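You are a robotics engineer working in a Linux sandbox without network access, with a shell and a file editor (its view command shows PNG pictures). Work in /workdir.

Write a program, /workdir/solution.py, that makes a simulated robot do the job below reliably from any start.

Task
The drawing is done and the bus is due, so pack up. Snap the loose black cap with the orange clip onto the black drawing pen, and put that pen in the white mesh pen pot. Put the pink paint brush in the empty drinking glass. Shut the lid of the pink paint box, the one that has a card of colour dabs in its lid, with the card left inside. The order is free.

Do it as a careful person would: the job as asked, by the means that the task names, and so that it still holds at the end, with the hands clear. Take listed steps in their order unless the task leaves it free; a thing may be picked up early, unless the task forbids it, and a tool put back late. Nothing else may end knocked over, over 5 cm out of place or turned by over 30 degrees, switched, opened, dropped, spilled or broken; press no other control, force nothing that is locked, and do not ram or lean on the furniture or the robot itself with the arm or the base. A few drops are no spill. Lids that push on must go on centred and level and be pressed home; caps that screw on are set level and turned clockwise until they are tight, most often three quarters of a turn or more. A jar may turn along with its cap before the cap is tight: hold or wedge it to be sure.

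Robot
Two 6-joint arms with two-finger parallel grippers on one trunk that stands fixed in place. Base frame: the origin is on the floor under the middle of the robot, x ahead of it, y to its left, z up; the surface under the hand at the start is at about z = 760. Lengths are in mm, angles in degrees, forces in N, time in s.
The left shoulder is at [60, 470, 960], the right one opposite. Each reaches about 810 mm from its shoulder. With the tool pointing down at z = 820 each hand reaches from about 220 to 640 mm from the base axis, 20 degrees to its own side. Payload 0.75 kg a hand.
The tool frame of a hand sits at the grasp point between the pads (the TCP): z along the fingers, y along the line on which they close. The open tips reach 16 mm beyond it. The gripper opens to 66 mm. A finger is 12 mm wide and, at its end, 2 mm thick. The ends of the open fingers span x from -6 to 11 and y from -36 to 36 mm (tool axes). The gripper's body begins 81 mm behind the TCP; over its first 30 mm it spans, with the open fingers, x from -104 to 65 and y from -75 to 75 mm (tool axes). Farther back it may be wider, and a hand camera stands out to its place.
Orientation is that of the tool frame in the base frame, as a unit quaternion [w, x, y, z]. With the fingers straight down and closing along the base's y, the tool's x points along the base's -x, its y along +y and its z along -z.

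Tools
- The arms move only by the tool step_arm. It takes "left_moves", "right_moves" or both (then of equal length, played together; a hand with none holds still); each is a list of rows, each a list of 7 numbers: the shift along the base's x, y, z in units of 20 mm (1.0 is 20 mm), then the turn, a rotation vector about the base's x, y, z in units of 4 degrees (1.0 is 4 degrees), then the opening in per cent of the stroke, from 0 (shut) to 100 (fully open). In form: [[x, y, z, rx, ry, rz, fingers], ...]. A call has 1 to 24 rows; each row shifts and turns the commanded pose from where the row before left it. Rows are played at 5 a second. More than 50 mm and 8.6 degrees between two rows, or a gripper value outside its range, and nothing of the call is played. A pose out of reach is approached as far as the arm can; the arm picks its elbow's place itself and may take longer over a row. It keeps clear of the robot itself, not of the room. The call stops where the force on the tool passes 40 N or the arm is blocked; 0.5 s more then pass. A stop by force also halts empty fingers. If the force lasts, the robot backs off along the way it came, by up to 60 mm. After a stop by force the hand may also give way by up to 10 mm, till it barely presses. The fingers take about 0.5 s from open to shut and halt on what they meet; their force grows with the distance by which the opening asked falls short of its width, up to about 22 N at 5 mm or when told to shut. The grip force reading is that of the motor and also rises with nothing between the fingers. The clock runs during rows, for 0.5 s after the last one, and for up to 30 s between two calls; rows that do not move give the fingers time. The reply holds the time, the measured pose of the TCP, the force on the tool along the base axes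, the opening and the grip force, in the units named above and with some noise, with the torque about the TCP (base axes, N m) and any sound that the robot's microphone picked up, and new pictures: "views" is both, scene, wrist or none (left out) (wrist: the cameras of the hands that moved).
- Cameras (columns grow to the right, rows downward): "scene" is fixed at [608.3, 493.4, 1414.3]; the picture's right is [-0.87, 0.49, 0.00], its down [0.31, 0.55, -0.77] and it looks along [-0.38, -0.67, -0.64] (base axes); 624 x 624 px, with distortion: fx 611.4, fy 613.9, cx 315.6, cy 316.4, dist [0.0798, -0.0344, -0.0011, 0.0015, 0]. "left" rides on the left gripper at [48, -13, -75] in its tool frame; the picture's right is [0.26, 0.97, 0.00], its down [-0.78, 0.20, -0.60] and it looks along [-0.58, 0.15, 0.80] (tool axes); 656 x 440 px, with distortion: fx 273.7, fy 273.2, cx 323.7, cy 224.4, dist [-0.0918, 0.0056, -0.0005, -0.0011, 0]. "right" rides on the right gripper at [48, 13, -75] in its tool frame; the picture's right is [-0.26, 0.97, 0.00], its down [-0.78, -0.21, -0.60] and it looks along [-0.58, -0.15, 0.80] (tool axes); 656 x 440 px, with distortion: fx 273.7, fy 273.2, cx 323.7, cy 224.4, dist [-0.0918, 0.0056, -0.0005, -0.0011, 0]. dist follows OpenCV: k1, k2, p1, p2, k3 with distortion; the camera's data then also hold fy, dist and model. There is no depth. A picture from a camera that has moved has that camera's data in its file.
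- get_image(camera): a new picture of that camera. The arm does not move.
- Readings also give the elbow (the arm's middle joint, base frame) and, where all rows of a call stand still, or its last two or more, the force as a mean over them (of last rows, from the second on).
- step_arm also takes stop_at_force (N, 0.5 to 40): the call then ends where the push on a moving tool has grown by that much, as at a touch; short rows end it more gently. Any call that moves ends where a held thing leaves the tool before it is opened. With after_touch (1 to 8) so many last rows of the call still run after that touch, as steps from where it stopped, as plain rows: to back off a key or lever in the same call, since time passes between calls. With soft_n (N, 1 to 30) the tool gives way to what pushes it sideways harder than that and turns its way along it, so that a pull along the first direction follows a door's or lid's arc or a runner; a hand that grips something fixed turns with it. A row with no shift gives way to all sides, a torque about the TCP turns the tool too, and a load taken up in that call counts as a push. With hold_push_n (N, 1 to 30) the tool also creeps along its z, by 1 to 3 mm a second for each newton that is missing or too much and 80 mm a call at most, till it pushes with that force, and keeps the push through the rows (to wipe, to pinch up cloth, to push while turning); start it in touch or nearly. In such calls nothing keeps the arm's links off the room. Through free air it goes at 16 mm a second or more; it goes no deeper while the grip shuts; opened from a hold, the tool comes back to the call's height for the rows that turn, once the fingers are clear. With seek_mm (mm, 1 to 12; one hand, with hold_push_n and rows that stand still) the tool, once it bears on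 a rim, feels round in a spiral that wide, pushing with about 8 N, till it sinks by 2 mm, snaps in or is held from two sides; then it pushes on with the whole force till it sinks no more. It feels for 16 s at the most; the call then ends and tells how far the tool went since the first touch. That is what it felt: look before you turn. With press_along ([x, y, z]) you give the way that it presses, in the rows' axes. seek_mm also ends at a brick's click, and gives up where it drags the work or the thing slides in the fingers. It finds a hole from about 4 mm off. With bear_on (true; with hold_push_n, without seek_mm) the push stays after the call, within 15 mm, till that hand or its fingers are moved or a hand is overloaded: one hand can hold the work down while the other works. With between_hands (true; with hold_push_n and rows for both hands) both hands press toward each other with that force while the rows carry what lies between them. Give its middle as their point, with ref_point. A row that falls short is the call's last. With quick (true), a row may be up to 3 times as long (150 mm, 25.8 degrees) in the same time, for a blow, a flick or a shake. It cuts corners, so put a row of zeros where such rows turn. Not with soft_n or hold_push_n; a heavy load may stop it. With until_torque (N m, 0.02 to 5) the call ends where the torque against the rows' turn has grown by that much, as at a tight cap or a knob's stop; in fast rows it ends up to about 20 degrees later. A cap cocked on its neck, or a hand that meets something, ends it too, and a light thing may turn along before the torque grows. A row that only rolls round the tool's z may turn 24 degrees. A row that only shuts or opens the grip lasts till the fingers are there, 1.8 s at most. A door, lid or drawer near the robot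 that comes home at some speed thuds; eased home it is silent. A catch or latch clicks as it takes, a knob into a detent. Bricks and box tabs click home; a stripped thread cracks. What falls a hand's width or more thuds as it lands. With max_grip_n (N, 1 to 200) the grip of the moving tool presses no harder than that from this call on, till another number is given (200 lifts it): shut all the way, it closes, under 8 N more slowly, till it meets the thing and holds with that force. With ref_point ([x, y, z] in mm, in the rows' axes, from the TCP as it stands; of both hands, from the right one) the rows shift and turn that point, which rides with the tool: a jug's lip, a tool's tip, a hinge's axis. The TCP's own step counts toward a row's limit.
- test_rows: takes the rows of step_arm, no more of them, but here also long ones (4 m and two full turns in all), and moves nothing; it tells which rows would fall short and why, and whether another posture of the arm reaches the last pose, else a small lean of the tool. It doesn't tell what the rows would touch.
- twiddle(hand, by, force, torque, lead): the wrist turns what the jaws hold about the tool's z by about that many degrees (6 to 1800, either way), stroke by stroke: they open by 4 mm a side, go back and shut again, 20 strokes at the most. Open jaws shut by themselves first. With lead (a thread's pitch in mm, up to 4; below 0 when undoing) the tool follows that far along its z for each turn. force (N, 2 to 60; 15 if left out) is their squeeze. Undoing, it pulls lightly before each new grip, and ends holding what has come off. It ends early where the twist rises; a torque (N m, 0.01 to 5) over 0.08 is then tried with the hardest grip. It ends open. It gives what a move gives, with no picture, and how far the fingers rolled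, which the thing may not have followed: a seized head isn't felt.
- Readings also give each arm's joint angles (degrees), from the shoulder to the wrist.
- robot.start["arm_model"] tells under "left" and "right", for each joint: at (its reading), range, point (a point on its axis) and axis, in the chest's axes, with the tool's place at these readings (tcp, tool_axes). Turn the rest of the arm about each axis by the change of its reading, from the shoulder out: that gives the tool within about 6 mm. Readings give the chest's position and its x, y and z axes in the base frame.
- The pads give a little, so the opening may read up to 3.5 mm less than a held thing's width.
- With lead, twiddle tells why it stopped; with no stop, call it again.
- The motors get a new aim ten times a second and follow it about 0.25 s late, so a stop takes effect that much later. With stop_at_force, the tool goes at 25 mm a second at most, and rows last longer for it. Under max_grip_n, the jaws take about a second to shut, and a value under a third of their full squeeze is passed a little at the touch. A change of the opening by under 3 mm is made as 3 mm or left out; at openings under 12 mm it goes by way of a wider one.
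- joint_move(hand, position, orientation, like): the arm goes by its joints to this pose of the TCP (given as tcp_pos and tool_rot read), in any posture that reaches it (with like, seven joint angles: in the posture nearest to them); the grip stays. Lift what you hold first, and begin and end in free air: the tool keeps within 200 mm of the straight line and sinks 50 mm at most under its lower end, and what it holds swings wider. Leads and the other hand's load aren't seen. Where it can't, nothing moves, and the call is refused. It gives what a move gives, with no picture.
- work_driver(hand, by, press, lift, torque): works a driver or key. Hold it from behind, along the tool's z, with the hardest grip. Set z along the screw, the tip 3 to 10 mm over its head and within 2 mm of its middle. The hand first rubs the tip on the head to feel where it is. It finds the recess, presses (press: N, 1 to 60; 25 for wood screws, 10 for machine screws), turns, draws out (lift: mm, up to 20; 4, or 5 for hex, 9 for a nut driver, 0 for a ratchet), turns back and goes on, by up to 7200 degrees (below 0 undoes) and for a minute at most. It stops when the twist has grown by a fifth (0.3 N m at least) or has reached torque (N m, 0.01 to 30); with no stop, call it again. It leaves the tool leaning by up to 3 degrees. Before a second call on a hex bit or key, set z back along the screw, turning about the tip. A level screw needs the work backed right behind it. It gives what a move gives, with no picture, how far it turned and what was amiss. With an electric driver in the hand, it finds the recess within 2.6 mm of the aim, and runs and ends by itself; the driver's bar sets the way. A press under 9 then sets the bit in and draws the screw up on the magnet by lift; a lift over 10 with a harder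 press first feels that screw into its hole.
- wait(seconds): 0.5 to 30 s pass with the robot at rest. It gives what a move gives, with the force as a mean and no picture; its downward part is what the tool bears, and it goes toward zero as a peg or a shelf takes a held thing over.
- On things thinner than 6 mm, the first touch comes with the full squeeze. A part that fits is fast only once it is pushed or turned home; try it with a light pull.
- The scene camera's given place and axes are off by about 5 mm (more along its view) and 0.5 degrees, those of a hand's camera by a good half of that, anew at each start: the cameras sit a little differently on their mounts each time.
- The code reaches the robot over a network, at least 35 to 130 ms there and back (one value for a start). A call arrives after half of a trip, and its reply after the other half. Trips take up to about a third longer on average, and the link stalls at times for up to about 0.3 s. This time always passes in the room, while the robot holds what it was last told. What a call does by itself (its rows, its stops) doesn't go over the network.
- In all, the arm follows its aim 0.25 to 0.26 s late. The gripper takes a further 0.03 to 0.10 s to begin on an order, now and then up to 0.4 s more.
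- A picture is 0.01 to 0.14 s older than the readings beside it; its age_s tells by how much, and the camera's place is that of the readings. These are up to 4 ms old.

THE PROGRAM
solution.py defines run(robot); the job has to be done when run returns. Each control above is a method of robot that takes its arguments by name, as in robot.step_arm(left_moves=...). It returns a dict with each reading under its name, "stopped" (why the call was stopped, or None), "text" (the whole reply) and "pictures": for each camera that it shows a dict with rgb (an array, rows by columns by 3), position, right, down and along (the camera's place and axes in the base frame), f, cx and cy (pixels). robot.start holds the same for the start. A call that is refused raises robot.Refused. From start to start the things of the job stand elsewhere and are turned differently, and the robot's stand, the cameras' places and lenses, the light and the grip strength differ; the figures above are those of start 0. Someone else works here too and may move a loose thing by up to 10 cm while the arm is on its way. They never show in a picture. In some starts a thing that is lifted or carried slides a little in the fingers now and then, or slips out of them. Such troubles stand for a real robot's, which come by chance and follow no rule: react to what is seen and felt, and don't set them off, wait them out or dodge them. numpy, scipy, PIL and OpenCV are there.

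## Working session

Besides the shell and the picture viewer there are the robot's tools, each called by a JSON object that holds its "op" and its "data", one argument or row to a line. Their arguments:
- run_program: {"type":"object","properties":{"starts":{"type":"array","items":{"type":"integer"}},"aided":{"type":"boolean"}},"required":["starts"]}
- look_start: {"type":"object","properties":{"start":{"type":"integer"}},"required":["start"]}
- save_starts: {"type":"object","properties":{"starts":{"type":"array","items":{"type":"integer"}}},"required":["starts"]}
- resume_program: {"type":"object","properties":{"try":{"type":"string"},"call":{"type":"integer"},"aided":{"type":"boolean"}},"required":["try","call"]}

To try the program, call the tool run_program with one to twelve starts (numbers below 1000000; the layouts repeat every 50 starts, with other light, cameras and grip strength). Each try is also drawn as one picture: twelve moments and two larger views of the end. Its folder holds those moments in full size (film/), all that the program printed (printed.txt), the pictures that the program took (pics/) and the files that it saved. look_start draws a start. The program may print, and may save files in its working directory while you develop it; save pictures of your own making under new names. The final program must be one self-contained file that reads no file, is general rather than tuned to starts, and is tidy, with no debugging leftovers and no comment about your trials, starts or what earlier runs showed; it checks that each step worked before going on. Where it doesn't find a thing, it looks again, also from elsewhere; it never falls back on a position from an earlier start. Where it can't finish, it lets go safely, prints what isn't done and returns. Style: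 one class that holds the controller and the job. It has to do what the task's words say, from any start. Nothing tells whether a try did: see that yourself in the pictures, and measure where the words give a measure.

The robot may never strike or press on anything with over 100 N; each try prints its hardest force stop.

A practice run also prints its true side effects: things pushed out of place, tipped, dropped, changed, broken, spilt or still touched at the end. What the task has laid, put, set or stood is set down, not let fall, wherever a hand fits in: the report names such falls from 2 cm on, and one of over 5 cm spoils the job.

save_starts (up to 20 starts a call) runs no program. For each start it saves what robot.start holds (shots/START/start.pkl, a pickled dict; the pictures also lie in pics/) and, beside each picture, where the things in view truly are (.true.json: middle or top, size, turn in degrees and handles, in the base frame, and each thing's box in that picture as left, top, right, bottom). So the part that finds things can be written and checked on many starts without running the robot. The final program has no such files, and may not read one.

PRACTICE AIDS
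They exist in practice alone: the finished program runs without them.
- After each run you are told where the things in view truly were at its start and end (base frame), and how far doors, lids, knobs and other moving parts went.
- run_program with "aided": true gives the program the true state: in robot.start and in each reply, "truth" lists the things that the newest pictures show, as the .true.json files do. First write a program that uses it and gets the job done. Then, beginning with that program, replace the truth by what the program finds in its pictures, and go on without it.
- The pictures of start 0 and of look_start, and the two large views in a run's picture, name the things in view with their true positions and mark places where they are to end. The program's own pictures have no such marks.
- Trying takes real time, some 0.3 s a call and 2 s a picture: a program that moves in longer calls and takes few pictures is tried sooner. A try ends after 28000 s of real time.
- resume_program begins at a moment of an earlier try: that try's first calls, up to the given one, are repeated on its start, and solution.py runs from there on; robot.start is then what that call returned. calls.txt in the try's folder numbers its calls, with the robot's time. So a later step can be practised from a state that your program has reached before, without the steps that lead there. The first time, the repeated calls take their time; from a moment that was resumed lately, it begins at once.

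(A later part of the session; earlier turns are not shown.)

```bash
cd /workdir && cat dev/parts/50_find.py dev/parts/60_hand.py
```

```text
    # ------------------------------------------------------ finding the things

    def from_above(self, views, low, high, height, step):
        """A level grid, and for each view its feature maps on that grid and their weights."""
        grid = self.level_grid(low, high, height, step)
        layers = []
        for view in views:
            maps = self.sample(view, view.maps, grid)
            seen = cv2.erode(maps[..., SEEN], np.ones((3, 3))) > 0.99
            layers.append((maps, seen * np.minimum(1, (200 / np.linalg.norm(grid - view.place, axis=2)) ** 2)))
        return grid, layers

    def work_area(self):
        return [self.lane.front - 100, self.lane.right], [self.lane.front + 350, self.lane.left]

    def locate_vessel(self, name, views, low, high):
        """Where views show a circle of edges at the height of a vessel's rim most clearly."""
        kind, step = VESSELS[name], 1.5
        grid, layers = self.from_above(views, np.subtract(low[:2], 45), np.add(high[:2], 45),
                                       TABLE + kind.rim_height, step)
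        edges, black, weights = 0, 0, 0
        for maps, weight in layers:
            along_x, along_y = np.gradient(maps[..., TONE], step)
            slope = along_x + 1j * along_y
            edges += weight * slope ** 2 / (abs(slope) ** 2 + 0.015 ** 2)
            black += weight * maps[..., BLACK]
            weights += weight
        offset = step * (np.arange(-32, 33)[:, None] + 1j * np.arange(-32, 33))
        band = np.exp(-((abs(offset) - kind.rim) / kind.band) ** 2)
        band /= band.sum()
        radial = band * np.exp(2j * np.angle(offset))

        def round_rim(image, kernel):
            return cv2.filter2D(image.astype(np.float32), -1, kernel, borderType=cv2.BORDER_CONSTANT)

        total = round_rim(weights, band) + 0.25
        score = (round_rim(edges.real, radial.real) + round_rim(edges.imag, radial.imag)) / total
        score -= blur(score, 8)
        white = round_rim(weights - black, band) / total
        score *= white > 0.6 if name == "pot" else 1
        if name == "glass" and "pot" in self.vessels:
            score *= np.linalg.norm(grid[..., :2] - self.vessels["pot"].place[:2], axis=2) > 60
        best = np.unravel_index(score.argmax(), score.shape)
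        return Record(place=np.r_[grid[best][:2], TABLE], radius=kind.radius, height=kind.height, score=score[best])

    def rod_evidence(self, name, views, ends, axes):
        """How well the views bear out each pose of a slim thing: by its outline and by its mark.

        Each of the two comes as a sum and as the most that the sum could be.
        """
        kind = RODS[name]
        stations, radii = kind.profile
        along = np.linspace(stations[0], stations[-1], 3 * int(min(kind.length / 7, 14))).reshape(-1, 3)
        radius = np.interp(along, stations, radii)[..., None]
        axis = axes[:, None, None, :, 2]
        spine = ends[:, None, None] + along[..., None] * axis
        colour, first, last, stand_off = kind.mark
        on_and_off = np.r_[np.linspace(first, last, 12), first - 8, first - 5, last + 5, last + 8]
        marks = ends[:, None] + on_and_off[:, None] * axes[:, None, :, 2] + stand_off * axes[:, None, :, 0]
        sums = np.zeros((4, len(ends)))
        for view in views:
            sight = spine[:, len(along) // 2, None, :1] - view.place
            distance = np.linalg.norm(sight, axis=-1, keepdims=True)
            sight /= distance
            across = np.cross(axis, sight)
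            across /= np.linalg.norm(across, axis=-1, keepdims=True) + 1e-9
            upward = np.cross(sight, across)
            gap = 0.3 + 1.2 * distance / view.focal[0]
            pairs = [[spine + side * (radius + way * gap) * across for side in (-1, 1)] for way in (-1, 1)]
            bulge = kind.radius * abs((sight * axis).sum(-1, keepdims=True))
            for points, way in zip(pairs, (-1, 1)):
                points += [ends[:, None, None] + end * kind.length * axis
                           + (2 * end - 1) * (bulge + way * gap) * upward
                           + np.array([[-0.4], [0], [0.4]]) * radii[-end] * across for end in kind.ends]
            inner, outer = (self.sample(view, view.maps, np.concatenate(points, axis=1)) for points in pairs)
            weight = np.minimum(1, 200 / distance.ravel()) ** 2
            seen = np.minimum(inner, outer)[..., SEEN].min(-1) > 0.99
            seen = seen * np.r_[np.ones(2 * len(along)), np.full(len(kind.ends), 2)] * weight[:, None]
            contrast = abs((outer - inner)[..., TONE].mean(-1))
            black = 1
            if "pen" in name:
                body = self.sample(view, view.maps, spine + [[-0.5], [0], [0.5]] * radius * across)
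                black = 1 - 2.5 * np.median((1 - body[..., BLACK]) * body[..., SEEN], axis=-1).mean(1)
            mark = self.sample(view, view.maps, marks)
            shown = mark[..., colour] * mark[..., SEEN]
            shown = np.maximum(shown[:, :12].mean(1) - 0.7 * (stand_off == 0) * shown[:, 12:].mean(1), 0)
            facing = np.clip(1.5 - stand_off / 3 * (sight[:, 0, 0] * axes[:, :, 0]).sum(1), 0, 1) * weight
            sums += [black * (seen * contrast / (contrast + 0.25)).sum(1), seen.sum(1),
                     facing * shown, facing * mark[:, :12, SEEN].mean(1)]
        return sums

    def rod_scores(self, name, views, ends, axes, expected=False):
        """One score for each pose. Where the thing is expected, its mark may well be hidden."""
        outline, outline_most, mark, mark_most = self.rod_evidence(name, views, ends, axes)
        doubt = 2 + min(RODS[name].length, 130) / 20
        return (outline / (outline_most + doubt) - 0.1) * (0.25 + np.sqrt((mark + 0.1 * expected) / (mark_most + 0.15)))

    def narrow_down(self, scores, start, spread):
        """The values near a start to which scores(), which takes many at once, gives the most."""
        middle, spread = np.array(start, float), np.array(spread, float)
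        for _ in range(9):
            values = middle + spread * self.random.normal(size=(150, len(middle)))
            values[0] = middle
            best = values[np.argsort(-scores(values))[:15]]
            middle, spread = best.mean(0), 0.35 * spread + 0.8 * best.std(0)
        return middle[None]

    def fit_rod(self, name, views, poses, start, spread, expected=False):
        """The best of the ends and axes that poses() makes from values near a start."""
        def scores(values):
            return self.rod_scores(name, views, *poses(values), expected)

        values = self.narrow_down(scores, start, spread)
        ends, axes = poses(values)
        return Record(name=name, end=ends[0], axes=axes[0], score=scores(values)[0])

    def locate_rod(self, name, views, low, high):
        """Poses at which views show a slim thing on the table, lying or (the cap) standing, the best first."""
        kind = RODS[name]
        colour, first, last, stand_off = kind.mark
        anchor = np.array([stand_off, 0, (first + last) / 2])
        views = [self.without_hidden(view) for view in views]
        found = []
        for standing in (True, False) if name == "cap" else (False,):
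            def poses(values):
                """From x and y of the mark's middle, the heading, and the roll about the thing's axis."""
                tilt = np.full(len(values), 0 if standing else 90)
                axes = Rotation.from_euler("ZYZ", np.c_[values[:, 2], tilt, values[:, 3]], degrees=True).as_matrix()
                ends = np.c_[values[:, :2] - (axes @ anchor)[:, :2],
                             np.full(len(values), TABLE + (0 if standing else kind.radius))]
                return ends, axes

            rolls = (100, 180, 260) if stand_off and not standing else (0,)
            seeds = self.mark_spots(views, colour, low, high, TABLE + (anchor[2] if standing else kind.radius))
            tries = np.array([[*seed, yaw, roll] for seed in seeds for yaw in range(0, 360, 3) for roll in rolls])
            scores = self.rod_scores(name, views, *poses(tries)).reshape(len(seeds), -1)
            for best in np.argsort(-scores.max(1))[:4]:
                start = tries.reshape(len(seeds), -1, 4)[best, scores[best].argmax()]
                if not stand_off:  # the spot may lie anywhere along the thing
                    slid = np.array([start + [*slide * heading(start[2])[:2], way, 0]
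                                     for slide in range(-130, 131, 2) for way in (0, 180)])
                    start = slid[self.rod_scores(name, views, *poses(slid)).argmax()]
                spread = [2, 2, 20, 0] if standing else [2, 2, 200 / kind.length, 25 * (stand_off > 0)]
                found.append(self.fit_rod(name, views, poses, start, spread))
        return sorted(found, key=lambda rod: -rod.score)

    def without_hidden(self, view):
        """A view in which the table behind the vessels and the box's lid counts as not seen."""
        hinge, axes = self.lid_frame(self.box, self.box.lid)
        corners = itertools.product((0, -LID_LENGTH), (-BOX_HALF[1], BOX_HALF[1]), (0, LID_THICK))
        solids = [hinge + np.array(list(corners)) @ axes.T]
        for name, vessel in self.vessels.items():
            kind = VESSELS[name]
            solids.append([vessel.place + radius * heading(angle) + height * Z for angle in range(0, 360, 20)
                           for radius, height in ((kind.foot + 8, 0), (kind.radius + 3, kind.height))])
        mask = view.maps[..., SEEN].copy()
        for points in solids:
            self.cover(view, mask, np.array(points))
        return Record(**{**vars(view), "maps": np.dstack([view.maps[..., :SEEN], mask])})

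    def mark_spots(self, views, colour, low, high, height):
        """The places at this height where the views agree best on a small spot of a colour."""
        grid, layers = self.from_above(views, low, high, height, 1.5)
        total = sum(weight for _, weight in layers) + 0.3
        spots = blur(sum(weight * maps[..., colour] for maps, weight in layers) / total, 1.2)
        spots -= 1.5 * blur(spots, 8)
        local = (grid - self.box.place) @ turn(Z, self.box.yaw)
        spots[(abs(local[..., :2]) < BOX_HALF).all(-1)] = -1
        seeds = []
        for _ in range(24):
            row, column = np.unravel_index(spots.argmax(), spots.shape)
            seeds.append(grid[row, column, :2])
            spots[max(row - 12, 0):row + 13, max(column - 12, 0):column + 13] = -1
        return seeds

    def close_views(self, point, facing=np.zeros(3)):
        """Pictures of a point from near by and not from behind, by an empty hand if one gets there."""
        views = []
        for hand in sorted(HANDS, key=lambda hand: np.linalg.norm(point - self.arm[hand].shoulder)
                           + 400 * bool(self.arm[hand].load)):
            if len(views) < 2:
                self.make_way(self.other(hand), point)
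                views += self.look_at(hand, point, (140, 230), 3, lambda sight: sight[2] < -0.6 and sight @ facing < 0.1)
        return views

    def find_vessel(self, name):
        """Looks closely at where a vessel was last seen and, if it is gone, all over the table."""
        guess = self.vessels.get(name)
        for _ in range(5):
            if not guess:
                self.vessels.pop(name, None)
                guess = self.locate_vessel(name, self.survey(), *self.work_area())
            views = self.close_views(guess.place + guess.height * Z)
            found = self.locate_vessel(name, views, guess.place - 120, guess.place + 120) if views else None
            if not found or found.score < 0.25:
                guess = None
                continue
            moved = np.linalg.norm(found.place - guess.place) > 20
            self.vessels[name] = guess = found
            if not moved:
                return found
        raise Trouble("the %s was not found" % name)

    def find_rod(self, name):
        """Looks closely at where a slim thing was last seen and, if it is gone, all over the table."""
        kind = RODS[name]
        guesses = [self.rods[name]] if name in self.rods else []
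        surveys = 0
        for _ in range(10):
            if not guesses:
                if surveys == 2:
                    break
                surveys += 1
                guesses = self.locate_rod(name, self.survey(), *self.work_area())[:3]
            guess = guesses.pop(0)
            place = self.middle(guess)
            views = self.close_views(place, guess.axes[:, 0] * (kind.mark[3] > 0 and guess.axes[2, 2] > 0.7))
            if views:
                found = self.locate_rod(name, views, place - 170, place + 170)[0]
                if found.score > kind.sure and np.linalg.norm(self.middle(found) - place) < 30:
                    self.rods[name] = found
                    return found
                if found.score > max(0.6 * kind.sure, guess.score * (np.linalg.norm(found.end - guess.end) < 10)):
                    guesses.insert(0, found)
        self.rods.pop(name, None)
        raise Trouble("the %s was not found" % name)

    def still_there(self, rod, view):
        """Whether a view shows a slim thing on the table where it was found."""
        def poses(values):
            return rod.end + np.c_[values, np.zeros(len(values))], np.tile(rod.axes, (len(values), 1, 1))

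        seen = self.fit_rod(rod.name, [view], poses, [0, 0], [1, 1], True)
        return seen.score > 0.5 * RODS[rod.name].sure and np.linalg.norm(seen.end - rod.end) < 4

    def fit_load(self, load, tcp, axes, views):
        """How views show a load to lie between the pads; most likely it has hardly moved."""
        axis = load.axes[:, 2]
        along = (PAD - load.end) @ axis

        def poses(values):
            """From the slide along the load, its shifts across and towards a pad, and its swivel."""
            swivel = Rotation.from_rotvec(values[:, 3:] * Y, degrees=True).as_matrix()
            pivot = load.end * [1, 0, 1] + along * axis + values[:, 1:3] @ [np.cross(Y, axis), Y]
            ends = pivot - (along + values[:, :1]) * (swivel @ axis)
            return tcp + ends @ axes.T, axes @ swivel @ load.axes

        def scores(values):
            return (self.rod_support(load.name, views, *poses(values))
                    - 0.3 * np.log1p((values / [2, 1.5, 0.5, 3]) ** 2).sum(1))

        tries = self.random.normal(size=(4000, 4)) * [4, 2, 0.5, 6]
        tries[:, [0, 1, 3]] *= self.random.choice([0.4, 1, 3], (len(tries), 1))
        values = np.vstack([self.narrow_down(scores, start, [2, 0.7, 0.4, 1.5])
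                            for start in tries[np.argsort(-scores(tries))[:3]]])
        best = scores(values).argmax()
        ends, turned = poses(values)
        return Record(name=load.name, end=ends[best], axes=turned[best], score=scores(values)[best])

    def rod_support(self, name, views, ends, axes):
        """The evidence for each pose of a slim thing that is known to be there, less what chance would give."""
        outline, outline_most, mark, mark_most = self.rod_evidence(name, views, ends, axes)
        return outline - 0.2 * outline_most + 5 * (mark - 0.1 * mark_most)

    def inspect(self, hand, target):
        """Has both cameras, the other one aimed at a point, measure how a load lies between the pads."""
        closing = self.pose(hand)[1][:, 1]
        views = self.look_at(self.other(hand), target, (130, 210), 2, shown=hand,
                             accept=lambda sight: sight[2] < -0.25 and abs(sight @ closing) > 0.65)
        views.append(self.look(hand, hand))
        seen = self.fit_load(self.arm[hand].load, *self.pose(hand), views)
        self.arm[hand].load = self.as_load(seen, *self.pose(hand))
        return seen
    # ------------------------------------------------------- taking and giving

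    @staticmethod
    def grasp_load(name, grasps, choice, along, slant):
        """A slim thing in tool axes, at the best place of the pads. Three numbers
        from 0 to 1 choose one of the grasps and the values within its ranges."""
        alongs, slants = grasps[min(int(choice * len(grasps)), len(grasps) - 1)]
        axes = turn(Y, -np.interp(slant, [0, 1], slants))
        return Record(name=name, end=PAD - np.interp(along, [0, 1], alongs) * axes[:, 2], axes=axes)

    @staticmethod
    def lowest_tip(tcp, axes, opening):
        corners = np.array([[PAD[0] + x, y * (opening / 2 + 1), TIP] for x in (-6, 6) for y in (-1, 1)])
        return (tcp + corners @ axes.T)[:, 2].min()

    def plan_pick(self, hand, rod, grasps):
        """How a hand can take a slim thing off the table; None if it cannot."""
        axis = rod.axes[:, 2]
        standing = axis[2] > 0.7
        square = rod.axes[:, 1] if standing else np.cross(Z, axis)

        def rate(choice, along, slant, roll, flip):
            load = self.grasp_load(rod.name, grasps, choice, along, slant)
            tcp, axes = self.carrying(load, rod.end, axis, turn(axis, roll + 180 * (flip > 0)) @ square)
            if axes[2, 2] > -0.5:
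                return None
            upward = Z - axes[:, 1] * axes[2, 1]
            tcp += upward / upward[2] * max(0, TABLE - self.lowest_tip(tcp, axes, 2 * RODS[rod.name].radius))
            plan = self.ease(hand, [(tcp - RETREAT * axes[:, 2], axes), (tcp, axes)], PICK_OPENING, [rod.name])
            if plan:
                plan.score -= abs(roll) / 2 + 5 * abs(slant - 0.5)
            return plan

        return self.best_of(rate, [0, 0, 0, -18, -1], [1, 1, 1, 18, 1], 900)

    def pick(self, rod, plan):
        hand, (above, (tcp, axes)) = plan.hand, plan.poses
        self.grip(hand, PICK_OPENING)
        self.travel(hand, plan.postures[0], 1.5)
        if not self.still_there(rod, self.look(hand)):
            raise Trouble("the %s is no longer where it was" % rod.name)
        if rod.axes[2, 2] > 0.7:
            self.glide(hand, tcp, axes, step=5, tolerance=1)
        else:
            self.glide(hand, tcp - 2.5 * Z, axes, step=5)
        width = self.grip(hand, 0)
        self.relax(hand)
        taken = 2.5 < width < 2 * RODS[rod.name].radius + 2.5
        if taken:
            self.arm[hand].load = self.as_load(rod, *self.pose(hand))
            self.homes[rod.name] = self.rods.pop(rod.name)
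        else:
            self.grip(hand, PICK_OPENING)
        self.glide(hand, *above)
        if not taken:
            raise Trouble("the %s hand missed the %s" % (hand, rod.name))

    def let_go(self, hand, opening=PICK_OPENING):
        """Opens the fingers and draws them back along themselves."""
        self.arm[hand].load = None
        self.relax(hand)
        self.grip(hand, opening)
        tcp, axes = self.pose(hand)
        self.glide(hand, tcp - RETREAT * axes[:, 2], step=6)

    def plan_meeting(self, holder, held, second_load, capping):
        """Postures in which both hands have hold of one slim thing, low over the table.

        To cap the pen, the thing is upright and the second hand comes down along
        it, closing across the first so that neither part can swivel away. Else
        the second hand comes along its own fingers, open.
        """
        mover = self.other(holder)
        length = RODS[held.name].length

        def rate(x, y, z, yaw, tilt, spin, twist, *grasp):
            axis = turn(Z, yaw) @ turn(Y, tilt)[:, 2]
            end = np.array([x, y, z + abs(axis[2]) * length / 2]) - axis * length / 2
            closing = turn(axis, spin) @ heading(yaw + 90)
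            pose = self.carrying(held, end, axis, closing)
            if self.joint_margin(holder, self.inverse(holder, *pose)) < 6:
                return None
            skew = 0.45 * (abs(twist) - 90) * capping
            load = second_load(*grasp)
            tcp, axes = self.carrying(load, end, axis,
                                      turn(axis, np.sign(twist) * (90 + skew) if capping else twist) @ closing)
            back = -axis * (CAP_DEPTH + 25) if capping else -axes[:, 2] * RETREAT
            second = self.ease(mover, [(tcp + back, axes), (tcp, axes), (tcp - 0.3 * capping * back, axes)],
                               PICK_OPENING, ["arm"], 15)
            first = second and self.ease(holder, [pose, (pose[0] - RETREAT * pose[1][:, 2], pose[1])],
                                         PICK_OPENING, ["arm"], 15)
            if not first:
                return None
            gap = min(self.sphere_gap(self.spheres(holder, a, 20, False), self.spheres(mover, b, 20, False))
                      for a, b in itertools.product(first.postures, second.postures[:2]))
            if gap < 6:
                return None
            over_box = np.clip(y - self.box.place[1] + 140, 0, 100)
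            score = (first.score + second.score + min(gap, 18) - (z - TABLE) / 12 - over_box / 15 - abs(skew) / 8
                     - capping * (180 - tilt) / 4 - max(self.lane.front + 50 - x, 0) / 5)
            return Record(score=score, holder=first, mover=second, load=load)

        return self.best_of(rate, [self.lane.front - 10, -120, TABLE + 25, -180, 155 if capping else 40, -180, -180, 0, 0, 0],
                            [self.lane.front + 110, 150, TABLE + 200, 180, 180 if capping else 140, 180, 180, 1, 1, 1], 9000)

    def hand_over(self, giver):
        """Passes a load to the other hand, which takes it as GRASPS tells."""
        taker, name = self.other(giver), self.arm[giver].load.name
        plan = self.plan_meeting(giver, self.arm[giver].load,
                                 lambda *grasp: self.grasp_load(name, GRASPS[name], *grasp), False)
        if not plan:
            raise Trouble("the hands cannot meet to pass the %s on" % name)
        self.park(taker)
        self.travel(giver, plan.holder.postures[0])
        self.inspect(giver, plan.mover.poses[1][0])
        rod = self.held(giver)
        tcp, axes = self.carrying(plan.load, rod.end, rod.axes[:, 2], plan.mover.poses[1][1][:, 1])
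        self.grip(taker, PICK_OPENING)
        self.travel(taker, self.inverse(taker, tcp - RETREAT * axes[:, 2], axes), 1.5)
        self.glide(taker, tcp, axes, step=5, tolerance=1)
        self.relax(taker)
        if self.grip(taker, 0) < 2.5:
            self.let_go(taker)
            raise Trouble("the %s hand missed the %s" % (taker, name))
        self.arm[taker].load, self.arm[taker].passing = self.as_load(rod, *self.pose(taker)), False
        self.let_go(giver)

    def holder_of(self, name):
        return next((hand for hand, arm in self.arm.items() if arm.load and arm.load.name == name), None)

    def fetch(self, name, hands):
        """Gets a slim thing into one of these hands, through the other hand if need be; tells which."""
        if not self.holder_of(name):
            rod = self.find_rod(name)
            free = [hand for hand in HANDS if not self.arm[hand].load]
            ways = [(hand, GRASPS) for hand in hands if hand in free]
            if len(free) == 2 and name in PASSING_GRASPS:
                ways += [(hand, PASSING_GRASPS) for hand in HANDS if self.other(hand) in hands]
            for hand, grasps in ways:
                self.make_way(self.other(hand), self.middle(rod))
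                plan = self.plan_pick(hand, rod, grasps[name])
                if plan:
                    break
            else:
                raise Trouble("no free hand reaches the %s" % name)
            self.pick(rod, plan)
            self.arm[hand].passing = grasps is PASSING_GRASPS
        hand = self.holder_of(name)
        if self.arm[hand].passing:
            self.hand_over(hand)
        return self.holder_of(name)
```

```bash
cd /workdir && cat dev/parts/70_job.py dev/trial.py dev/dry.py
```

```text
    # --------------------------------------------------------------- the job

    def take_stock(self):
        """Calibrates the arms and finds everything."""
        self.find_box()
        self.calibrate()
        views = self.survey()
        for name in VESSELS:
            vessel = self.locate_vessel(name, views, *self.work_area())
            if vessel.score > 0.22:
                self.vessels[name] = vessel
            else:
                self.find_vessel(name)
        for name in ("pen", "cap", "brush"):
            self.rods[name] = self.locate_rod(name, views, *self.work_area())[0]

    def shut_lid(self):
        """Swings the lid over with shut fingers and presses it home."""
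        def poses(tilt, lean, along, angles):
            axes = turn(Z, self.box.yaw) @ turn(X, tilt) @ turn(Y, lean) @ frame(-Z, -X)
            lids = [self.lid_frame(self.box, angle) for angle in angles]
            return [(hinge + lid @ [12 - LID_LENGTH, along, LID_THICK + 1] - axes @ [PAD[0], 0, TIP], axes)
                    for hinge, lid in lids]

        def rate(hand, tilt, lean, along):
            run = poses(tilt, lean, along, [self.box.lid + 18, 90, 45, 0])
            plan = self.ease(hand, [(run[0][0] + 40 * Z, run[0][1]), *run], 0, ["box", "arm"])
            if plan:
                plan.score -= abs(tilt) / 10 + abs(lean) / 5 + abs(along) / 4
            return plan

        hand = min(HANDS, key=lambda hand: np.linalg.norm(self.box.place - self.arm[hand].shoulder))
        self.find_box_again(hand)
        plan = self.best_of(lambda *values: rate(hand, *values), [-45, -10, -25], [45, 5, 25], 200)
        if not plan:
            raise Trouble("the lid is out of reach")
        self.grip(hand, 0)
        self.travel(hand, plan.postures[0])
        self.heard = ""
        arc = poses(*plan.values, np.linspace(self.box.lid + 18, 0, 50))
        self.glide(hand, *arc[0])
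        swung = self.follow(hand, [self.inverse(hand, *pose) for pose in arc[1:]])
        for force in range(4, 36, 4):
            if not swung or "click" in self.heard or not self.press(hand, -force * Z):
                break
        tcp, _ = self.pose(hand)
        self.relax(hand)
        self.glide(hand, tcp + 50 * Z)
        if "click" not in self.heard:
            raise Trouble("the lid did not click shut")
        self.box.lid = 0.0

    def find_box_again(self, hand):
        """Sees where the open box is now, and how far its lid is open."""
        self.make_way(self.other(hand), self.box.place)
        axes = turn(Z, self.box.yaw)
        views = self.look_at(hand, self.box.place, (230, 300), 2,
                             lambda sight: sight[2] < -0.6 and sight @ axes[:, 0] > 0.15)
        for sighting in filter(None, map(self.sight_pans, views)):
            seen = self.unproject(sighting.view, sighting.pixels, TABLE + PANS[0, 2])
            a, b = (points[:, 0] + 1j * points[:, 1] for points in (sighting.pans, seen))
            self.box.yaw = np.angle(np.vdot(a - a.mean(), b - b.mean()), deg=True)
            self.box.place = seen.mean(0) - turn(Z, self.box.yaw) @ sighting.pans.mean(0)

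    def cap_pen(self):
        """Holds the pen nib up in one hand and pushes the cap on with the other."""
        pen_hand = self.fetch("pen", ["right"])
        cap_hand = self.fetch("cap", ["left"])
        pen, cap = self.arm[pen_hand], self.arm[cap_hand]

        def depth():
            rod = self.held(pen_hand)
            return (self.held(cap_hand).end - rod.end) @ rod.axes[:, 2]

        def cap_pose(deep):
            rod = self.held(pen_hand)
            return self.carrying(cap.load, rod.end + deep * rod.axes[:, 2], -rod.axes[:, 2], closing)

        plan = self.plan_meeting(pen_hand, self.capped(pen.load), lambda *_: self.capped(cap.load), True)
        if not plan:
            raise Trouble("the hands cannot meet to cap the pen")
        self.make_way(pen_hand, plan.mover.poses[0][0])
        self.travel(cap_hand, plan.mover.postures[0])
        self.inspect(cap_hand, self.held(cap_hand).end)
        self.travel(pen_hand, plan.holder.postures[0])
        self.inspect(pen_hand, self.held(pen_hand).end)
        closing = plan.mover.poses[1][1][:, 1]
        self.travel(cap_hand, self.inverse(cap_hand, *cap_pose(-25)))
        self.glide(cap_hand, *cap_pose(-7), step=4)
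        self.settle(cap_hand, self.inverse(cap_hand, *cap_pose(-7)), 0.7, cap.load.end)
        self.glide(cap_hand, *cap_pose(5), step=3)
        self.heard = ""
        for force in (12, 20, 30):
            feel = {"seek_mm": 4} if depth() < 14 else {}
            self.command(cap_hand, [cap.aim] * (2 if feel else 10), hold_push_n=force,
                         press_along=self.held(pen_hand).axes[:, 2].tolist(), **feel)
            if "snap" in self.heard or not 14 < depth() < CAP_DEPTH + 5:
                break
        for hand in HANDS:
            self.relax(hand)
        if "snap" not in self.heard:
            self.glide(cap_hand, *cap_pose(-30), step=4)
            raise Trouble("the cap did not snap on")
        cap.load = self.capped(cap.load)
        self.homes["capped pen"] = self.homes["pen"]
        self.let_go(pen_hand)

    @staticmethod
    def capped(part):
        """The capped pen that the pen or the cap is to be a part of."""
        length = RODS["cap"].length
        if part.name == "pen":
            return Record(name="capped pen", axes=part.axes, end=part.end - (length - CAP_DEPTH) * part.axes[:, 2])
        return Record(name="capped pen", axes=part.axes * [1, -1, -1], end=part.end + length * part.axes[:, 2])

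    def plan_stow(self, hand, name):
        """How a hand can stand its load in a vessel, leaning towards the rim; None if it cannot."""
        load, vessel, kind = self.arm[hand].load, self.vessels[name], VESSELS[name]
        rod = RODS[load.name]
        first_down = (PAD - load.end) @ load.axes[:, 2] > rod.length / 2
        depth = kind.height - kind.floor

        def rate(yaw, lean, spin):
            up = turn(Z, yaw) @ turn(Y, lean)[:, 2]
            span = depth * np.tan(np.radians(lean))
            spare = kind.foot + kind.rim - kind.band - 2 * rod.radius - span
            foot = vessel.place + (kind.floor + 2) * Z - heading(yaw) * (kind.foot - rod.radius - spare / 2)
            closing = turn(up, spin) @ heading(yaw + 90)
            tcp, axes = (self.carrying(load, foot, up, closing) if first_down
                         else self.carrying(load, foot + rod.length * up, -up, closing))
            entry = tcp + vessel.place + (kind.height + 25) * Z - foot
            plan = self.ease(hand, [(entry, axes), (tcp, axes), (tcp - RETREAT * axes[:, 2], axes)],
                             PICK_OPENING, [name, "arm"], 8)
            if not plan:
                return None
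            spheres = self.spheres(hand, plan.postures[1], PICK_OPENING, loaded=False)
            outside = np.linalg.norm(spheres[:, :2] - vessel.place[:2], axis=1) - kind.rim
            wall = np.hypot(outside, np.maximum(spheres[:, 2] - TABLE - kind.height, 0))
            gap = (wall - kind.band - spheres[:, 3]).min()
            plan.score += min(gap, 12) - abs(lean - 17) / 2
            return plan if gap > 3 and axes[2, 2] < -0.15 else None

        return self.best_of(rate, [-180, 6, -180], [180, 22, 180], 1200)

    def stow(self, name, vessel_name):
        """Stands a slim thing in a vessel."""
        hand = self.fetch(name, ["right", "left"])
        if not self.plan_stow(hand, vessel_name):
            self.hand_over(hand)
            hand = self.other(hand)
        watcher = self.other(hand)
        self.find_vessel(vessel_name)
        plan = self.plan_stow(hand, vessel_name)
        if not plan:
            raise Trouble("the %s hand does not reach the %s" % (hand, vessel_name))
        self.park(watcher)
        self.travel(hand, plan.postures[0])
        self.inspect(hand, self.middle(self.held(hand)))
        plan = self.plan_stow(hand, vessel_name)
        self.park(watcher)
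        self.travel(hand, plan.postures[0], 1.5)
        self.glide(hand, *plan.poses[1], step=5, tolerance=1.5)
        self.let_go(hand)
        vessel = self.vessels[vessel_name]
        vessel.radius, vessel.height = vessel.radius + RODS[name].length / 8, RODS[name].length + 5

"""Logging subclass for aided trials: compares what the program finds with the truth."""
from exp import *
import core
KEY={'pen':'drawing pen','cap':'pen cap','brush':'round paint','capped pen':'drawing pen','pot':'pen pot','glass':'drinking'}
def pack(v):
    d=dict(vars(v)); d['rgb']=cv2.imencode('.png',v.rgb.astype(np.uint8))[1]; d['mask']=cv2.imencode('.png',v.maps[...,SEEN].astype(np.uint8))[1]; del d['maps']; return d
def unpack(d):
    v=Record(**d); v.rgb=cv2.imdecode(d['rgb'],1).astype(np.float32); v.maps=PackUp.features(v.rgb,cv2.imdecode(d['mask'],0).astype(np.float32)); return v
class Trial(getattr(core,'PackUp')):
    gauge=None; recent=None; count=0
    def tr(s,name):
        t=[t for n,t in s.robot.truth.items() if KEY.get(name,name) in n]; return t[0] if t else None
    def w(s,p): return s.gauge[0]+turn(Z,s.gauge[1])@(np.array(p,float)-s.gauge[2])
    def err(s,rod):
        t=s.tr(rod.name)
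        if not t or not s.gauge: return ''
        m=rod.end+rod.axes[:,2]*73 if rod.name=='capped pen' else s.middle(rod)
        tilt=angle_between(rod.axes[:,2],Z); tilt=min(tilt,180-tilt)
        return 'err %s tilt %.0f/%s'%(np.round(m-s.w(t['centre']),1),90-tilt if rod.name=='brush' else tilt,t['tilt'])
    def say(s,*a): log('%d t%.0f'%(s.robot.n,s.state['t']),*a)
    def keep(s,tag,**k):
        s.count+=1; t={n:(s.w(s.tr(n)['centre']) if s.gauge else None,s.tr(n)['yaw'],s.tr(n)['tilt']) for n in KEY if s.tr(n)}
        pickle.dump(dict(views=[pack(v) for v in s.recent or []],truth=t,box=s.box,lane=s.lane,vessels=s.vessels,**k),open('v%02d_%s.pkl'%(s.count,tag.replace(' ','')),'wb')); s.recent=[]
    def look(s,*a,**k):
        v=super().look(*a,**k); s.watch(); s.recent=(s.recent or [])+[v]; return v
    def calibrate(s):
        r=super().calibrate(); lid=s.tr('box lid')
        if lid: s.gauge=(s.box.place.copy(),s.box.yaw,np.array(lid['pivot'])-[60,80,22])
        s.say('box',s.box.place,round(s.box.yaw,1),s.box.lid); s.recent=[]; return r
    def take_stock(s):
        super().take_stock(); s.recent=[]; s.say('stock',*['%s %.2f'%(n,r.score) for n,r in {**s.vessels,**s.rods}.items()])
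    def find_rod(s,name):
        try: r=super().find_rod(name)
        except Trouble: s.keep('lost_'+name); raise
        s.say('found',name,'%.2f'%r.score,s.err(r),len(s.recent),'views'); s.keep('find_'+name,rod=r); return r
    def find_vessel(s,name):
        r=super().find_vessel(name); t=s.tr(name); s.say('found',name,'%.2f'%r.score,t and s.gauge and np.round((r.place-s.w(t['centre']))[:2],1),len(s.recent),'views'); s.keep('find_'+name); return r
    def fit_rod(s,*a,**k):
        s.fitted=super().fit_rod(*a,**k); return s.fitted
    def still_there(s,rod,view):
        r=super().still_there(rod,view); s.say('  hover',r,'%.2f'%s.fitted.score,np.round(s.fitted.end-rod.end,1)); s.keep('hover_'+rod.name,rod=rod); return r
    def load_text(s,h):
        l=s.arm[h].load; a=l.axes[:,2]; al=(PAD-l.end)@a
        return 'along %.1f off %.1f slant %.1f'%(al,(l.end-PAD)@np.cross(Y,a)*-np.sign(a[0]),-np.degrees(np.arctan2(a[0],a[2])))
    def pick(s,rod,plan):
        s.say('  pick',rod.name,plan.hand,np.round(plan.values,1),'score %.0f'%plan.score,np.round(plan.postures[-1])); super().pick(rod,plan)
        s.say('  picked',s.load_text(plan.hand),'width',s.state[plan.hand+'_grip_width'])
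    places=None; inhand=None
    def command(s,h,aims,**k):
        try: return super().command(h,aims,**k)
        finally: s.watch()
    def watch(s):
        if not s.gauge: return
        if s.places is None: s.places={}; s.inhand={}
        now={t['name']:t for t in s.robot.last.get('truth') or []}
        for n,key in [*KEY.items(),('box','new paint box lid')]:
            t=[t for m,t in now.items() if key in m]
            if not t or n=='capped pen': continue
            t=t[0]; c=s.w(t.get('pivot',t['centre'])); hs=[h for h in HANDS if s.arm[h].load and n in s.arm[h].load.name]
            if hs:
                s.places.pop(n,None); tcp,ax=s.pose(hs[0]); p=ax.T@(c-tcp); old=s.inhand.get((n,hs[0]))
                if old is None: s.inhand[n,hs[0]]=p
                elif np.linalg.norm(p-old)>3.5: s.say('    ~ SLID',n,hs[0],np.round(p-old,1),'down is',np.round(-ax[2],1)); s.inhand[n,hs[0]]=p
            else:
                for h in HANDS: s.inhand.pop((n,h),None)
                old=s.places.setdefault(n,c)
                if np.linalg.norm(c-old)>3: s.say('    ~ MOVED',n,np.round(c-old),'to',t['centre'],t.get('tilt')); s.places[n]=c
    def grip(s,h,o,**k):
        w=super().grip(h,o,**k); t1,a=s.pose(h); z=(t1+a@[2.3,0,16])[2]-TABLE
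        if o==0 and z<20: s.say('    grip',h,w,'tip z %.1f'%z)
        return w
    def inspect(s,h,*a):
        s.recent=[]; text=s.load_text(h); load=s.arm[h].load; r=super().inspect(h,*a); tcp,ax=s.pose(h); before=Record(name=load.name,end=tcp+ax@load.end,axes=ax@load.axes)
        s.say('  inspect',before.name,'%.1f'%r.score,len(s.recent),'| was',text,s.err(before),'| now',s.load_text(h),s.err(s.held(h)))
        s.keep('inspect_'+before.name,rod=s.held(h),before=before,pose=s.pose(h),load=load); return r
    def plan_meeting(s,*a):
        t0=time.process_time(); p=super().plan_meeting(*a); s.say('  meeting',p and (round(p.score),np.round(p.values[:7]))); return p
    def plan_stow(s,h,n):
        p=super().plan_stow(h,n); s.say('  plan_stow',h,p and (round(p.score),np.round(p.values))); return p
    def let_go(s,h,*a):
        l=s.arm[h].load
        if l: r=s.held(h); s.robot.get_image(camera='scene'); s.say('  let go',h,l.name,s.tr(l.name) and s.tr(l.name).get('foot_top_z'),s.err(r))
        super().let_go(h,*a)
        if l: s.robot.get_image(camera='scene'); t=s.tr(l.name); s.say('  after',t and (t['centre'],t['tilt'],t.get('foot_top_z')))
    def step(s,name,*a):
        for k in range(3):
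            try:
                getattr(s,name)(*a); s.say('DONE',name,*a); s.recent=[]; save_state(s,name+''.join(a).replace(' ','')+'.state'); return True
            except Trouble as e: s.say('TROUBLE',name,e)
        return False
"""Kinematic dry run: no physics, truth instead of vision."""
from ov import *
from truth import truth
import exp
class Dry(PackUp):
    verbose=True
    def setup(s,start):
        s.T=truth(start); s.q={h:PackUp.motor_joints(s,h) for h in HANDS}; s.state=dict(s.state); s.out=[]; s.rows=0; s.looks=0
        g=lambda k:([t for n,t in s.T.items() if k in n] or [None])[0]
        lid=g('box lid'); s.box=Record(place=np.array(lid['pivot'])-[60,80,22],yaw=0.,lid=112.7); s.mark_lane()
        for n,k in (('pot','pen pot'),('glass','drinking')): s.vessels[n]=Record(place=np.r_[g(k)['centre'][:2],TABLE],radius=VESSELS[n].radius,height=VESSELS[n].height,score=1)
        def lying(n,c,yaw): a=heading(yaw); return Record(name=n,end=np.r_[c[:2],TABLE+RODS[n].radius]-a*RODS[n].length/2,axes=frame(a,-Z),score=1)
        s.rods['pen']=lying('pen',g('drawing pen')['centre'],90); b=g('round paint'); s.rods['brush']=lying('brush',b['centre'],b['yaw'])
        s.rods['cap']=Record(name='cap',end=s.box.place+[-10,-101,0],axes=frame(Z,-Y),score=1)
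        for h in HANDS: s.park(h)
        return s
    def say(s,*a): s.out.append(' '.join(map(str,a)))
    def motor_joints(s,h): return s.q[h].copy() if hasattr(s,'q') else super().motor_joints(h)
    def follow(s,h,path,**k): s.q[h]=np.array(path[-1]); s.arm[h].aim=s.q[h].copy(); s.rows+=len(path); return True
    def command(s,h,aims,**k):
        if 'hold_push_n' in k:
            tcp,ax=s.pose(h); s.follow(h,[s.inverse(h,tcp+23*np.array(k['press_along']),ax)]); s.heard+='snap'
        return True
    def relax(s,h): pass
    def settle(s,*a,**k): pass
    def press(s,*a): s.heard+='click'; return True
    def grip(s,h,o,**k): s.arm[h].opening=o; s.state[h+'_grip_width']=o or 8; return o or 8
    def look(s,h,shown=None): s.looks+=1; return Record(camera=h)
    def sight_pans(s,v): return None
    def locate_rod(s,n,views,*a): s.say('  find',n,[v.camera[0] for v in views]); return [s.rods[n]]
    def locate_vessel(s,n,views,*a): s.say('  find',n,[v.camera[0] for v in views]); return s.vessels[n]
    def still_there(s,*a): return True
    def fit_load(s,load,tcp,axes,views): s.say('  inspect',load.name,len(views)); return Record(name=load.name,end=tcp+axes@load.end,axes=axes@load.axes,score=9)
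    def pick(s,rod,plan): s.say('  pick',rod.name,plan.hand,np.round(plan.values,1),'score %.0f'%plan.score,np.round(plan.postures[-1])); super().pick(rod,plan)
    def plan_meeting(s,*a):
        t0=time.process_time(); p=super().plan_meeting(*a); s.say('  meeting',a[0],a[3],p and (round(p.score),np.round(p.values[:7]),np.round(p.holder.postures[0]),np.round(p.mover.postures[1])),'%.1fs'%(time.process_time()-t0)); return p
    def plan_stow(s,h,n):
        p=super().plan_stow(h,n); s.say('  plan_stow',h,n,p and (round(p.score),np.round(p.values),np.round(p.postures[1]))); return p
def one(start):
    t0=time.process_time(); job=offline(start,Dry).setup(start); res='OK'
    try: job.shut_lid(); job.cap_pen(); job.stow('capped pen','pot'); job.stow('brush','glass')
    except Trouble as e: res='TROUBLE '+str(e)
    except Exception: res=traceback.format_exc()
    return '%d box %s: %s  rows %d looks %d cpu %.0f'%(start,job.box.place[:2],res,job.rows,job.looks,time.process_time()-t0),job.out
if __name__=='__main__':
    from multiprocessing import Pool
    v=sys.argv[1]=='v'; starts=list(map(int,sys.argv[2:])) or range(30)
    for head,out in Pool(2).imap(one,starts):
        print(head,flush=True)
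        if v: print('\n'.join(out))
        elif 'OK' not in head: print('\n'.join(out[-2:]))
```

```bash
cd /workdir/dev && cat t10.py; cat data.py; cat exp.py; cat ov.py; cat sub.py; cat t4.py
```

```text
from data import *
R=[]
for s in STARTS:
    D=load(s); job=D.job; job.vessels={}; job.rods={}
    for a in job.arm.values(): a.load=None
    for v in D.cal: v.opening=66
    for v in D.views+D.cal: prep(job,v)
    for n,k in (('pot','pen pot'),('glass','drinking')):
        c=D.w(D.T(k)['centre']); kind=VESSELS[n]; top=np.r_[c[:2],TABLE+kind.rim_height]
        for v in D.views+D.cal:
            ring=np.array([top+kind.rim*heading(a) for a in range(0,360,15)]); vis=job.sample(v,v.maps,ring)[:,SEEN].mean()
            d=np.linalg.norm(top-v.place); el=90-angle_between(v.place-top,Z)
            if vis<.9 or d>480 or el<20: continue
            w=[v]*int(max(1,round((d/200)**2)))
            r=job.locate_vessel(n,w,top-12,top+12)
            R.append((n,d,el,r.score,np.linalg.norm((r.place-c)[:2]),s,np.median([job.locate_vessel(n,w,top+80*heading(a)-12,top+80*heading(a)+12).score for a in (0,90,180,270)]),max(job.locate_vessel(n,w,top+80*heading(a)-12,top+80*heading(a)+12).score for a in (0,90,180,270))))
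for n in VESSELS:
  for lo,hi in ((0,200),(200,300),(300,380),(380,480)):
    for e0,e1 in ((20,32),(32,45),(45,90)):
        r=np.array([x[3:] for x in R if x[0]==n and lo<=x[1]<hi and e0<=x[2]<e1])
        if len(r): print(n,lo,hi,'el',e0,e1,'n',len(r),'score min %.2f med %.2f'%(r[:,0].min(),np.median(r[:,0])),'err med %.1f max %.1f'%(np.median(r[:,1]),r[:,1].max()),'false med %.2f max %.2f'%(np.median(r[:,3]),r[:,4].max()))
from ov import *
import glob
def load(s):
    d=glob.glob(f'/workdir/runs/01[78]_start{s}/views.pkl')[0]
    D=Record(**pickle.load(open(d,'rb')))
    for v in D.cal+D.views: v.rgb=v.rgb.astype(np.float32)
    job=offline(s,arm=D.arm); job.box=D.box; job.lane=D.lane; D.job=job
    lid=[t for n,t in D.truth.items() if 'box lid' in n][0]; tb=np.array(lid['pivot'])-[60,80,22]
    D.tb=tb
    D.w=lambda p: D.box.place+turn(Z,D.box.yaw)@(np.array(p,float)-tb)
    D.T=lambda k:[t for n,t in D.truth.items() if k in n][0]
    return D
STARTS=[0,1,2,4,5,6,9,10,13,16,17,28]
def prep(job,v):
    """offline: masks of own fingers only"""
    job.pose=lambda h: job.forward(v.camera,v.q+job.arm[v.camera].offset) if h==v.camera else (np.array([0,0,5000.]),np.eye(3))
    job.spheres=lambda *a,**k: np.zeros((12,4))
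    job.state=dict(job.state); job.state[v.camera+'_grip_width']=v.opening
    v.maps=job.features(v.rgb,job.free_sight(v)); del job.pose, job.spheres
def true_rod(D,name):
    k={'pen':'drawing pen','cap':'pen cap','brush':'round paint'}[name]; T_=D.T(k); c=D.w(T_['centre'])
    ax=Z if name=='cap' else heading(T_['yaw']+D.box.yaw+(90 if name=='pen' else 0))
    return c-ax*RODS[name].length/2,ax
import sys, pickle, time, traceback; sys.path.insert(0,'/workdir/dev')
from core import *
np.set_printoptions(precision=2,suppress=True,linewidth=160)
LOG=None
def log(*a):
    global LOG
    if LOG is None: LOG=open('out.txt','w')
    print(*a,file=LOG,flush=True)
class Spy:
    """wraps the robot: counts calls, logs sounds and stops"""
    def __init__(s,robot): s.r=robot; s.start=robot.start; s.Refused=robot.Refused; s.n=0; s.truth={}; s.note(robot.start)
    def note(s,d):
        for t in d.get('truth') or []: s.truth[t['name']]=t
    def __getattr__(s,name):
        f=getattr(s.r,name)
        def g(**k):
            d=f(**k); s.n+=1; s.note(d); s.last=d
            ex=[l for l in d['text'].split('\n') if not l.startswith(('t:','left_','right_','chest','right joints','left joints','stops so','truth','hardest press'))]
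            if ex and name!='get_image': log('  [call',s.n,'t',d.get('t'),']',' | '.join(ex)[:300])
            return d
        return g
def T(job,key):
    return [t for n,t in job.robot.truth.items() if key in n][0]
def truth_world(job):
    lid=T(job,'box lid'); job.box=Record(place=np.array(lid['pivot'])-[60,80,22],yaw=0.,lid=lid['now'])
    for n,k,r,h in (('pot','pen pot',41,98),('glass','drinking glass',38,105)):
        job.things[n]=Record(place=np.r_[T(job,k)['centre'][:2],TABLE],radius=r,height=h)
    job.lane=Record(front=job.box.place[0]-60,left=job.box.place[1]+210,right=job.box.place[1]-640)
    job.things['cap']=Record(place=job.box.place+[-10,-101,0],radius=7,height=37)
def dump(obj,name):
    def strip(o):
        if isinstance(o,Record):
            d=dict(vars(o))
            if 'rgb' in d: d['rgb']=d['rgb'].astype(np.uint8)
            return Record(**{k:strip(v) for k,v in d.items()})
        if isinstance(o,(list,tuple)): return [strip(x) for x in o]
        if isinstance(o,dict): return {k:strip(v) for k,v in o.items()}
        return o
    pickle.dump(strip(obj),open(name,'wb'))
def save_state(job,name):
    pickle.dump({k:v for k,v in vars(job).items() if k not in('robot','state')},open(name,'wb'))
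    log('state saved at call',job.robot.n,'t',job.state['t'])
def load_state(cls,robot,name):
    job=cls.__new__(cls); vars(job).update(pickle.load(open(name,'rb'))); job.robot=Spy(robot); job.state=job.robot.wait(seconds=0.5)
    return job
import sys; sys.path.insert(0,'/workdir/dev')
from exp import *
from mont import mont
def offline(start=0,cls=PackUp,arm=None):
    st=pickle.load(open(f'/workdir/shots/{start}/start.pkl','rb'))
    job=cls(Record(start=st))
    if arm: job.arm=arm
    return job
def bgr(v,gamma=1.0): return (255*(np.clip(v.rgb[...,::-1],0,255)/255.)**gamma).astype(np.uint8).copy()
def poly(job,v,im,pts,col=(0,255,0),sc=1,closed=False):
    px=job.project(v,np.array(pts,float)); 
    if (px<-5e3).any(): return
    cv2.polylines(im,[np.round(((px+.5)*sc-.5)*16).astype(np.int32)],closed,col,1,cv2.LINE_AA,4)
def sub(p,a,b):
    p='/workdir/dev/parts/'+p; s=open(p).read(); assert s.count(a)==1,(p,s.count(a),a); open(p,'w').write(s.replace(a,b))
from data import *
from trial import unpack
from multiprocessing import Pool
def survey(s):
    D=load(s); job=D.job; job.vessels={}; job.rods={}
    for a in job.arm.values(): a.load=None
    for v in D.views: prep(job,v)
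    out=['%2d'%s]
    for n in VESSELS: job.vessels[n]=job.locate_vessel(n,D.views,*job.work_area())
    for n in ('pen','cap','brush'):
        F=job.locate_rod(n,D.views,*job.work_area()); e,a=true_rod(D,n); c=e+a*RODS[n].length/2
        g=[f for f in F if np.linalg.norm(job.middle(f)-c)<12 and (n=='brush' or f.axes[:,2]@a>0.9)]; o=[f for f in F if np.linalg.norm(job.middle(f)-c)>25]
        out+=['|',n,'%.2f'%g[0].score if g else ' -- ','false %.2f'%(o[0].score if o else 0),np.round(job.middle(g[0])-c)[:2] if g else '']
    return ' '.join(map(str,out))
def close(f):
    d=pickle.load(open(f,'rb')); n=d['rod'].name; job=offline(0); job.box=d['box']; job.lane=d['lane']; job.vessels=d['vessels']
    views=[unpack(v) for v in d['views'][-3:]]; c=d['truth'][n][0]
    F=job.locate_rod(n,views,c-170,c+170); g=[x for x in F if np.linalg.norm(job.middle(x)-c)<12 and x.axes[:,2]@d['rod'].axes[:,2]>.9]; o=[x for x in F if not any(x is y for y in g)]
    return '%s %s %s false %.2f (was %.2f) %s'%(f[8:-4],'%.2f'%g[0].score if g else '--',np.round(job.middle(g[0])-c,1) if g else '',o[0].score if o else 0,d['rod'].score,np.round(job.middle(o[0])-c) if o else '')
if __name__=='__main__':
    P=Pool(2)
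    if 's' in sys.argv[1]:
        for r in P.imap(survey,STARTS): print(r,flush=True)
    if 'c' in sys.argv[1]:
        for r in P.imap(close,[f for f in sorted(glob.glob(sys.argv[2] if len(sys.argv)>2 else '../runs/02[26]*/v*find*')) if f[-7:-4] in('pen','cap','ush')]): print(r,flush=True)
```

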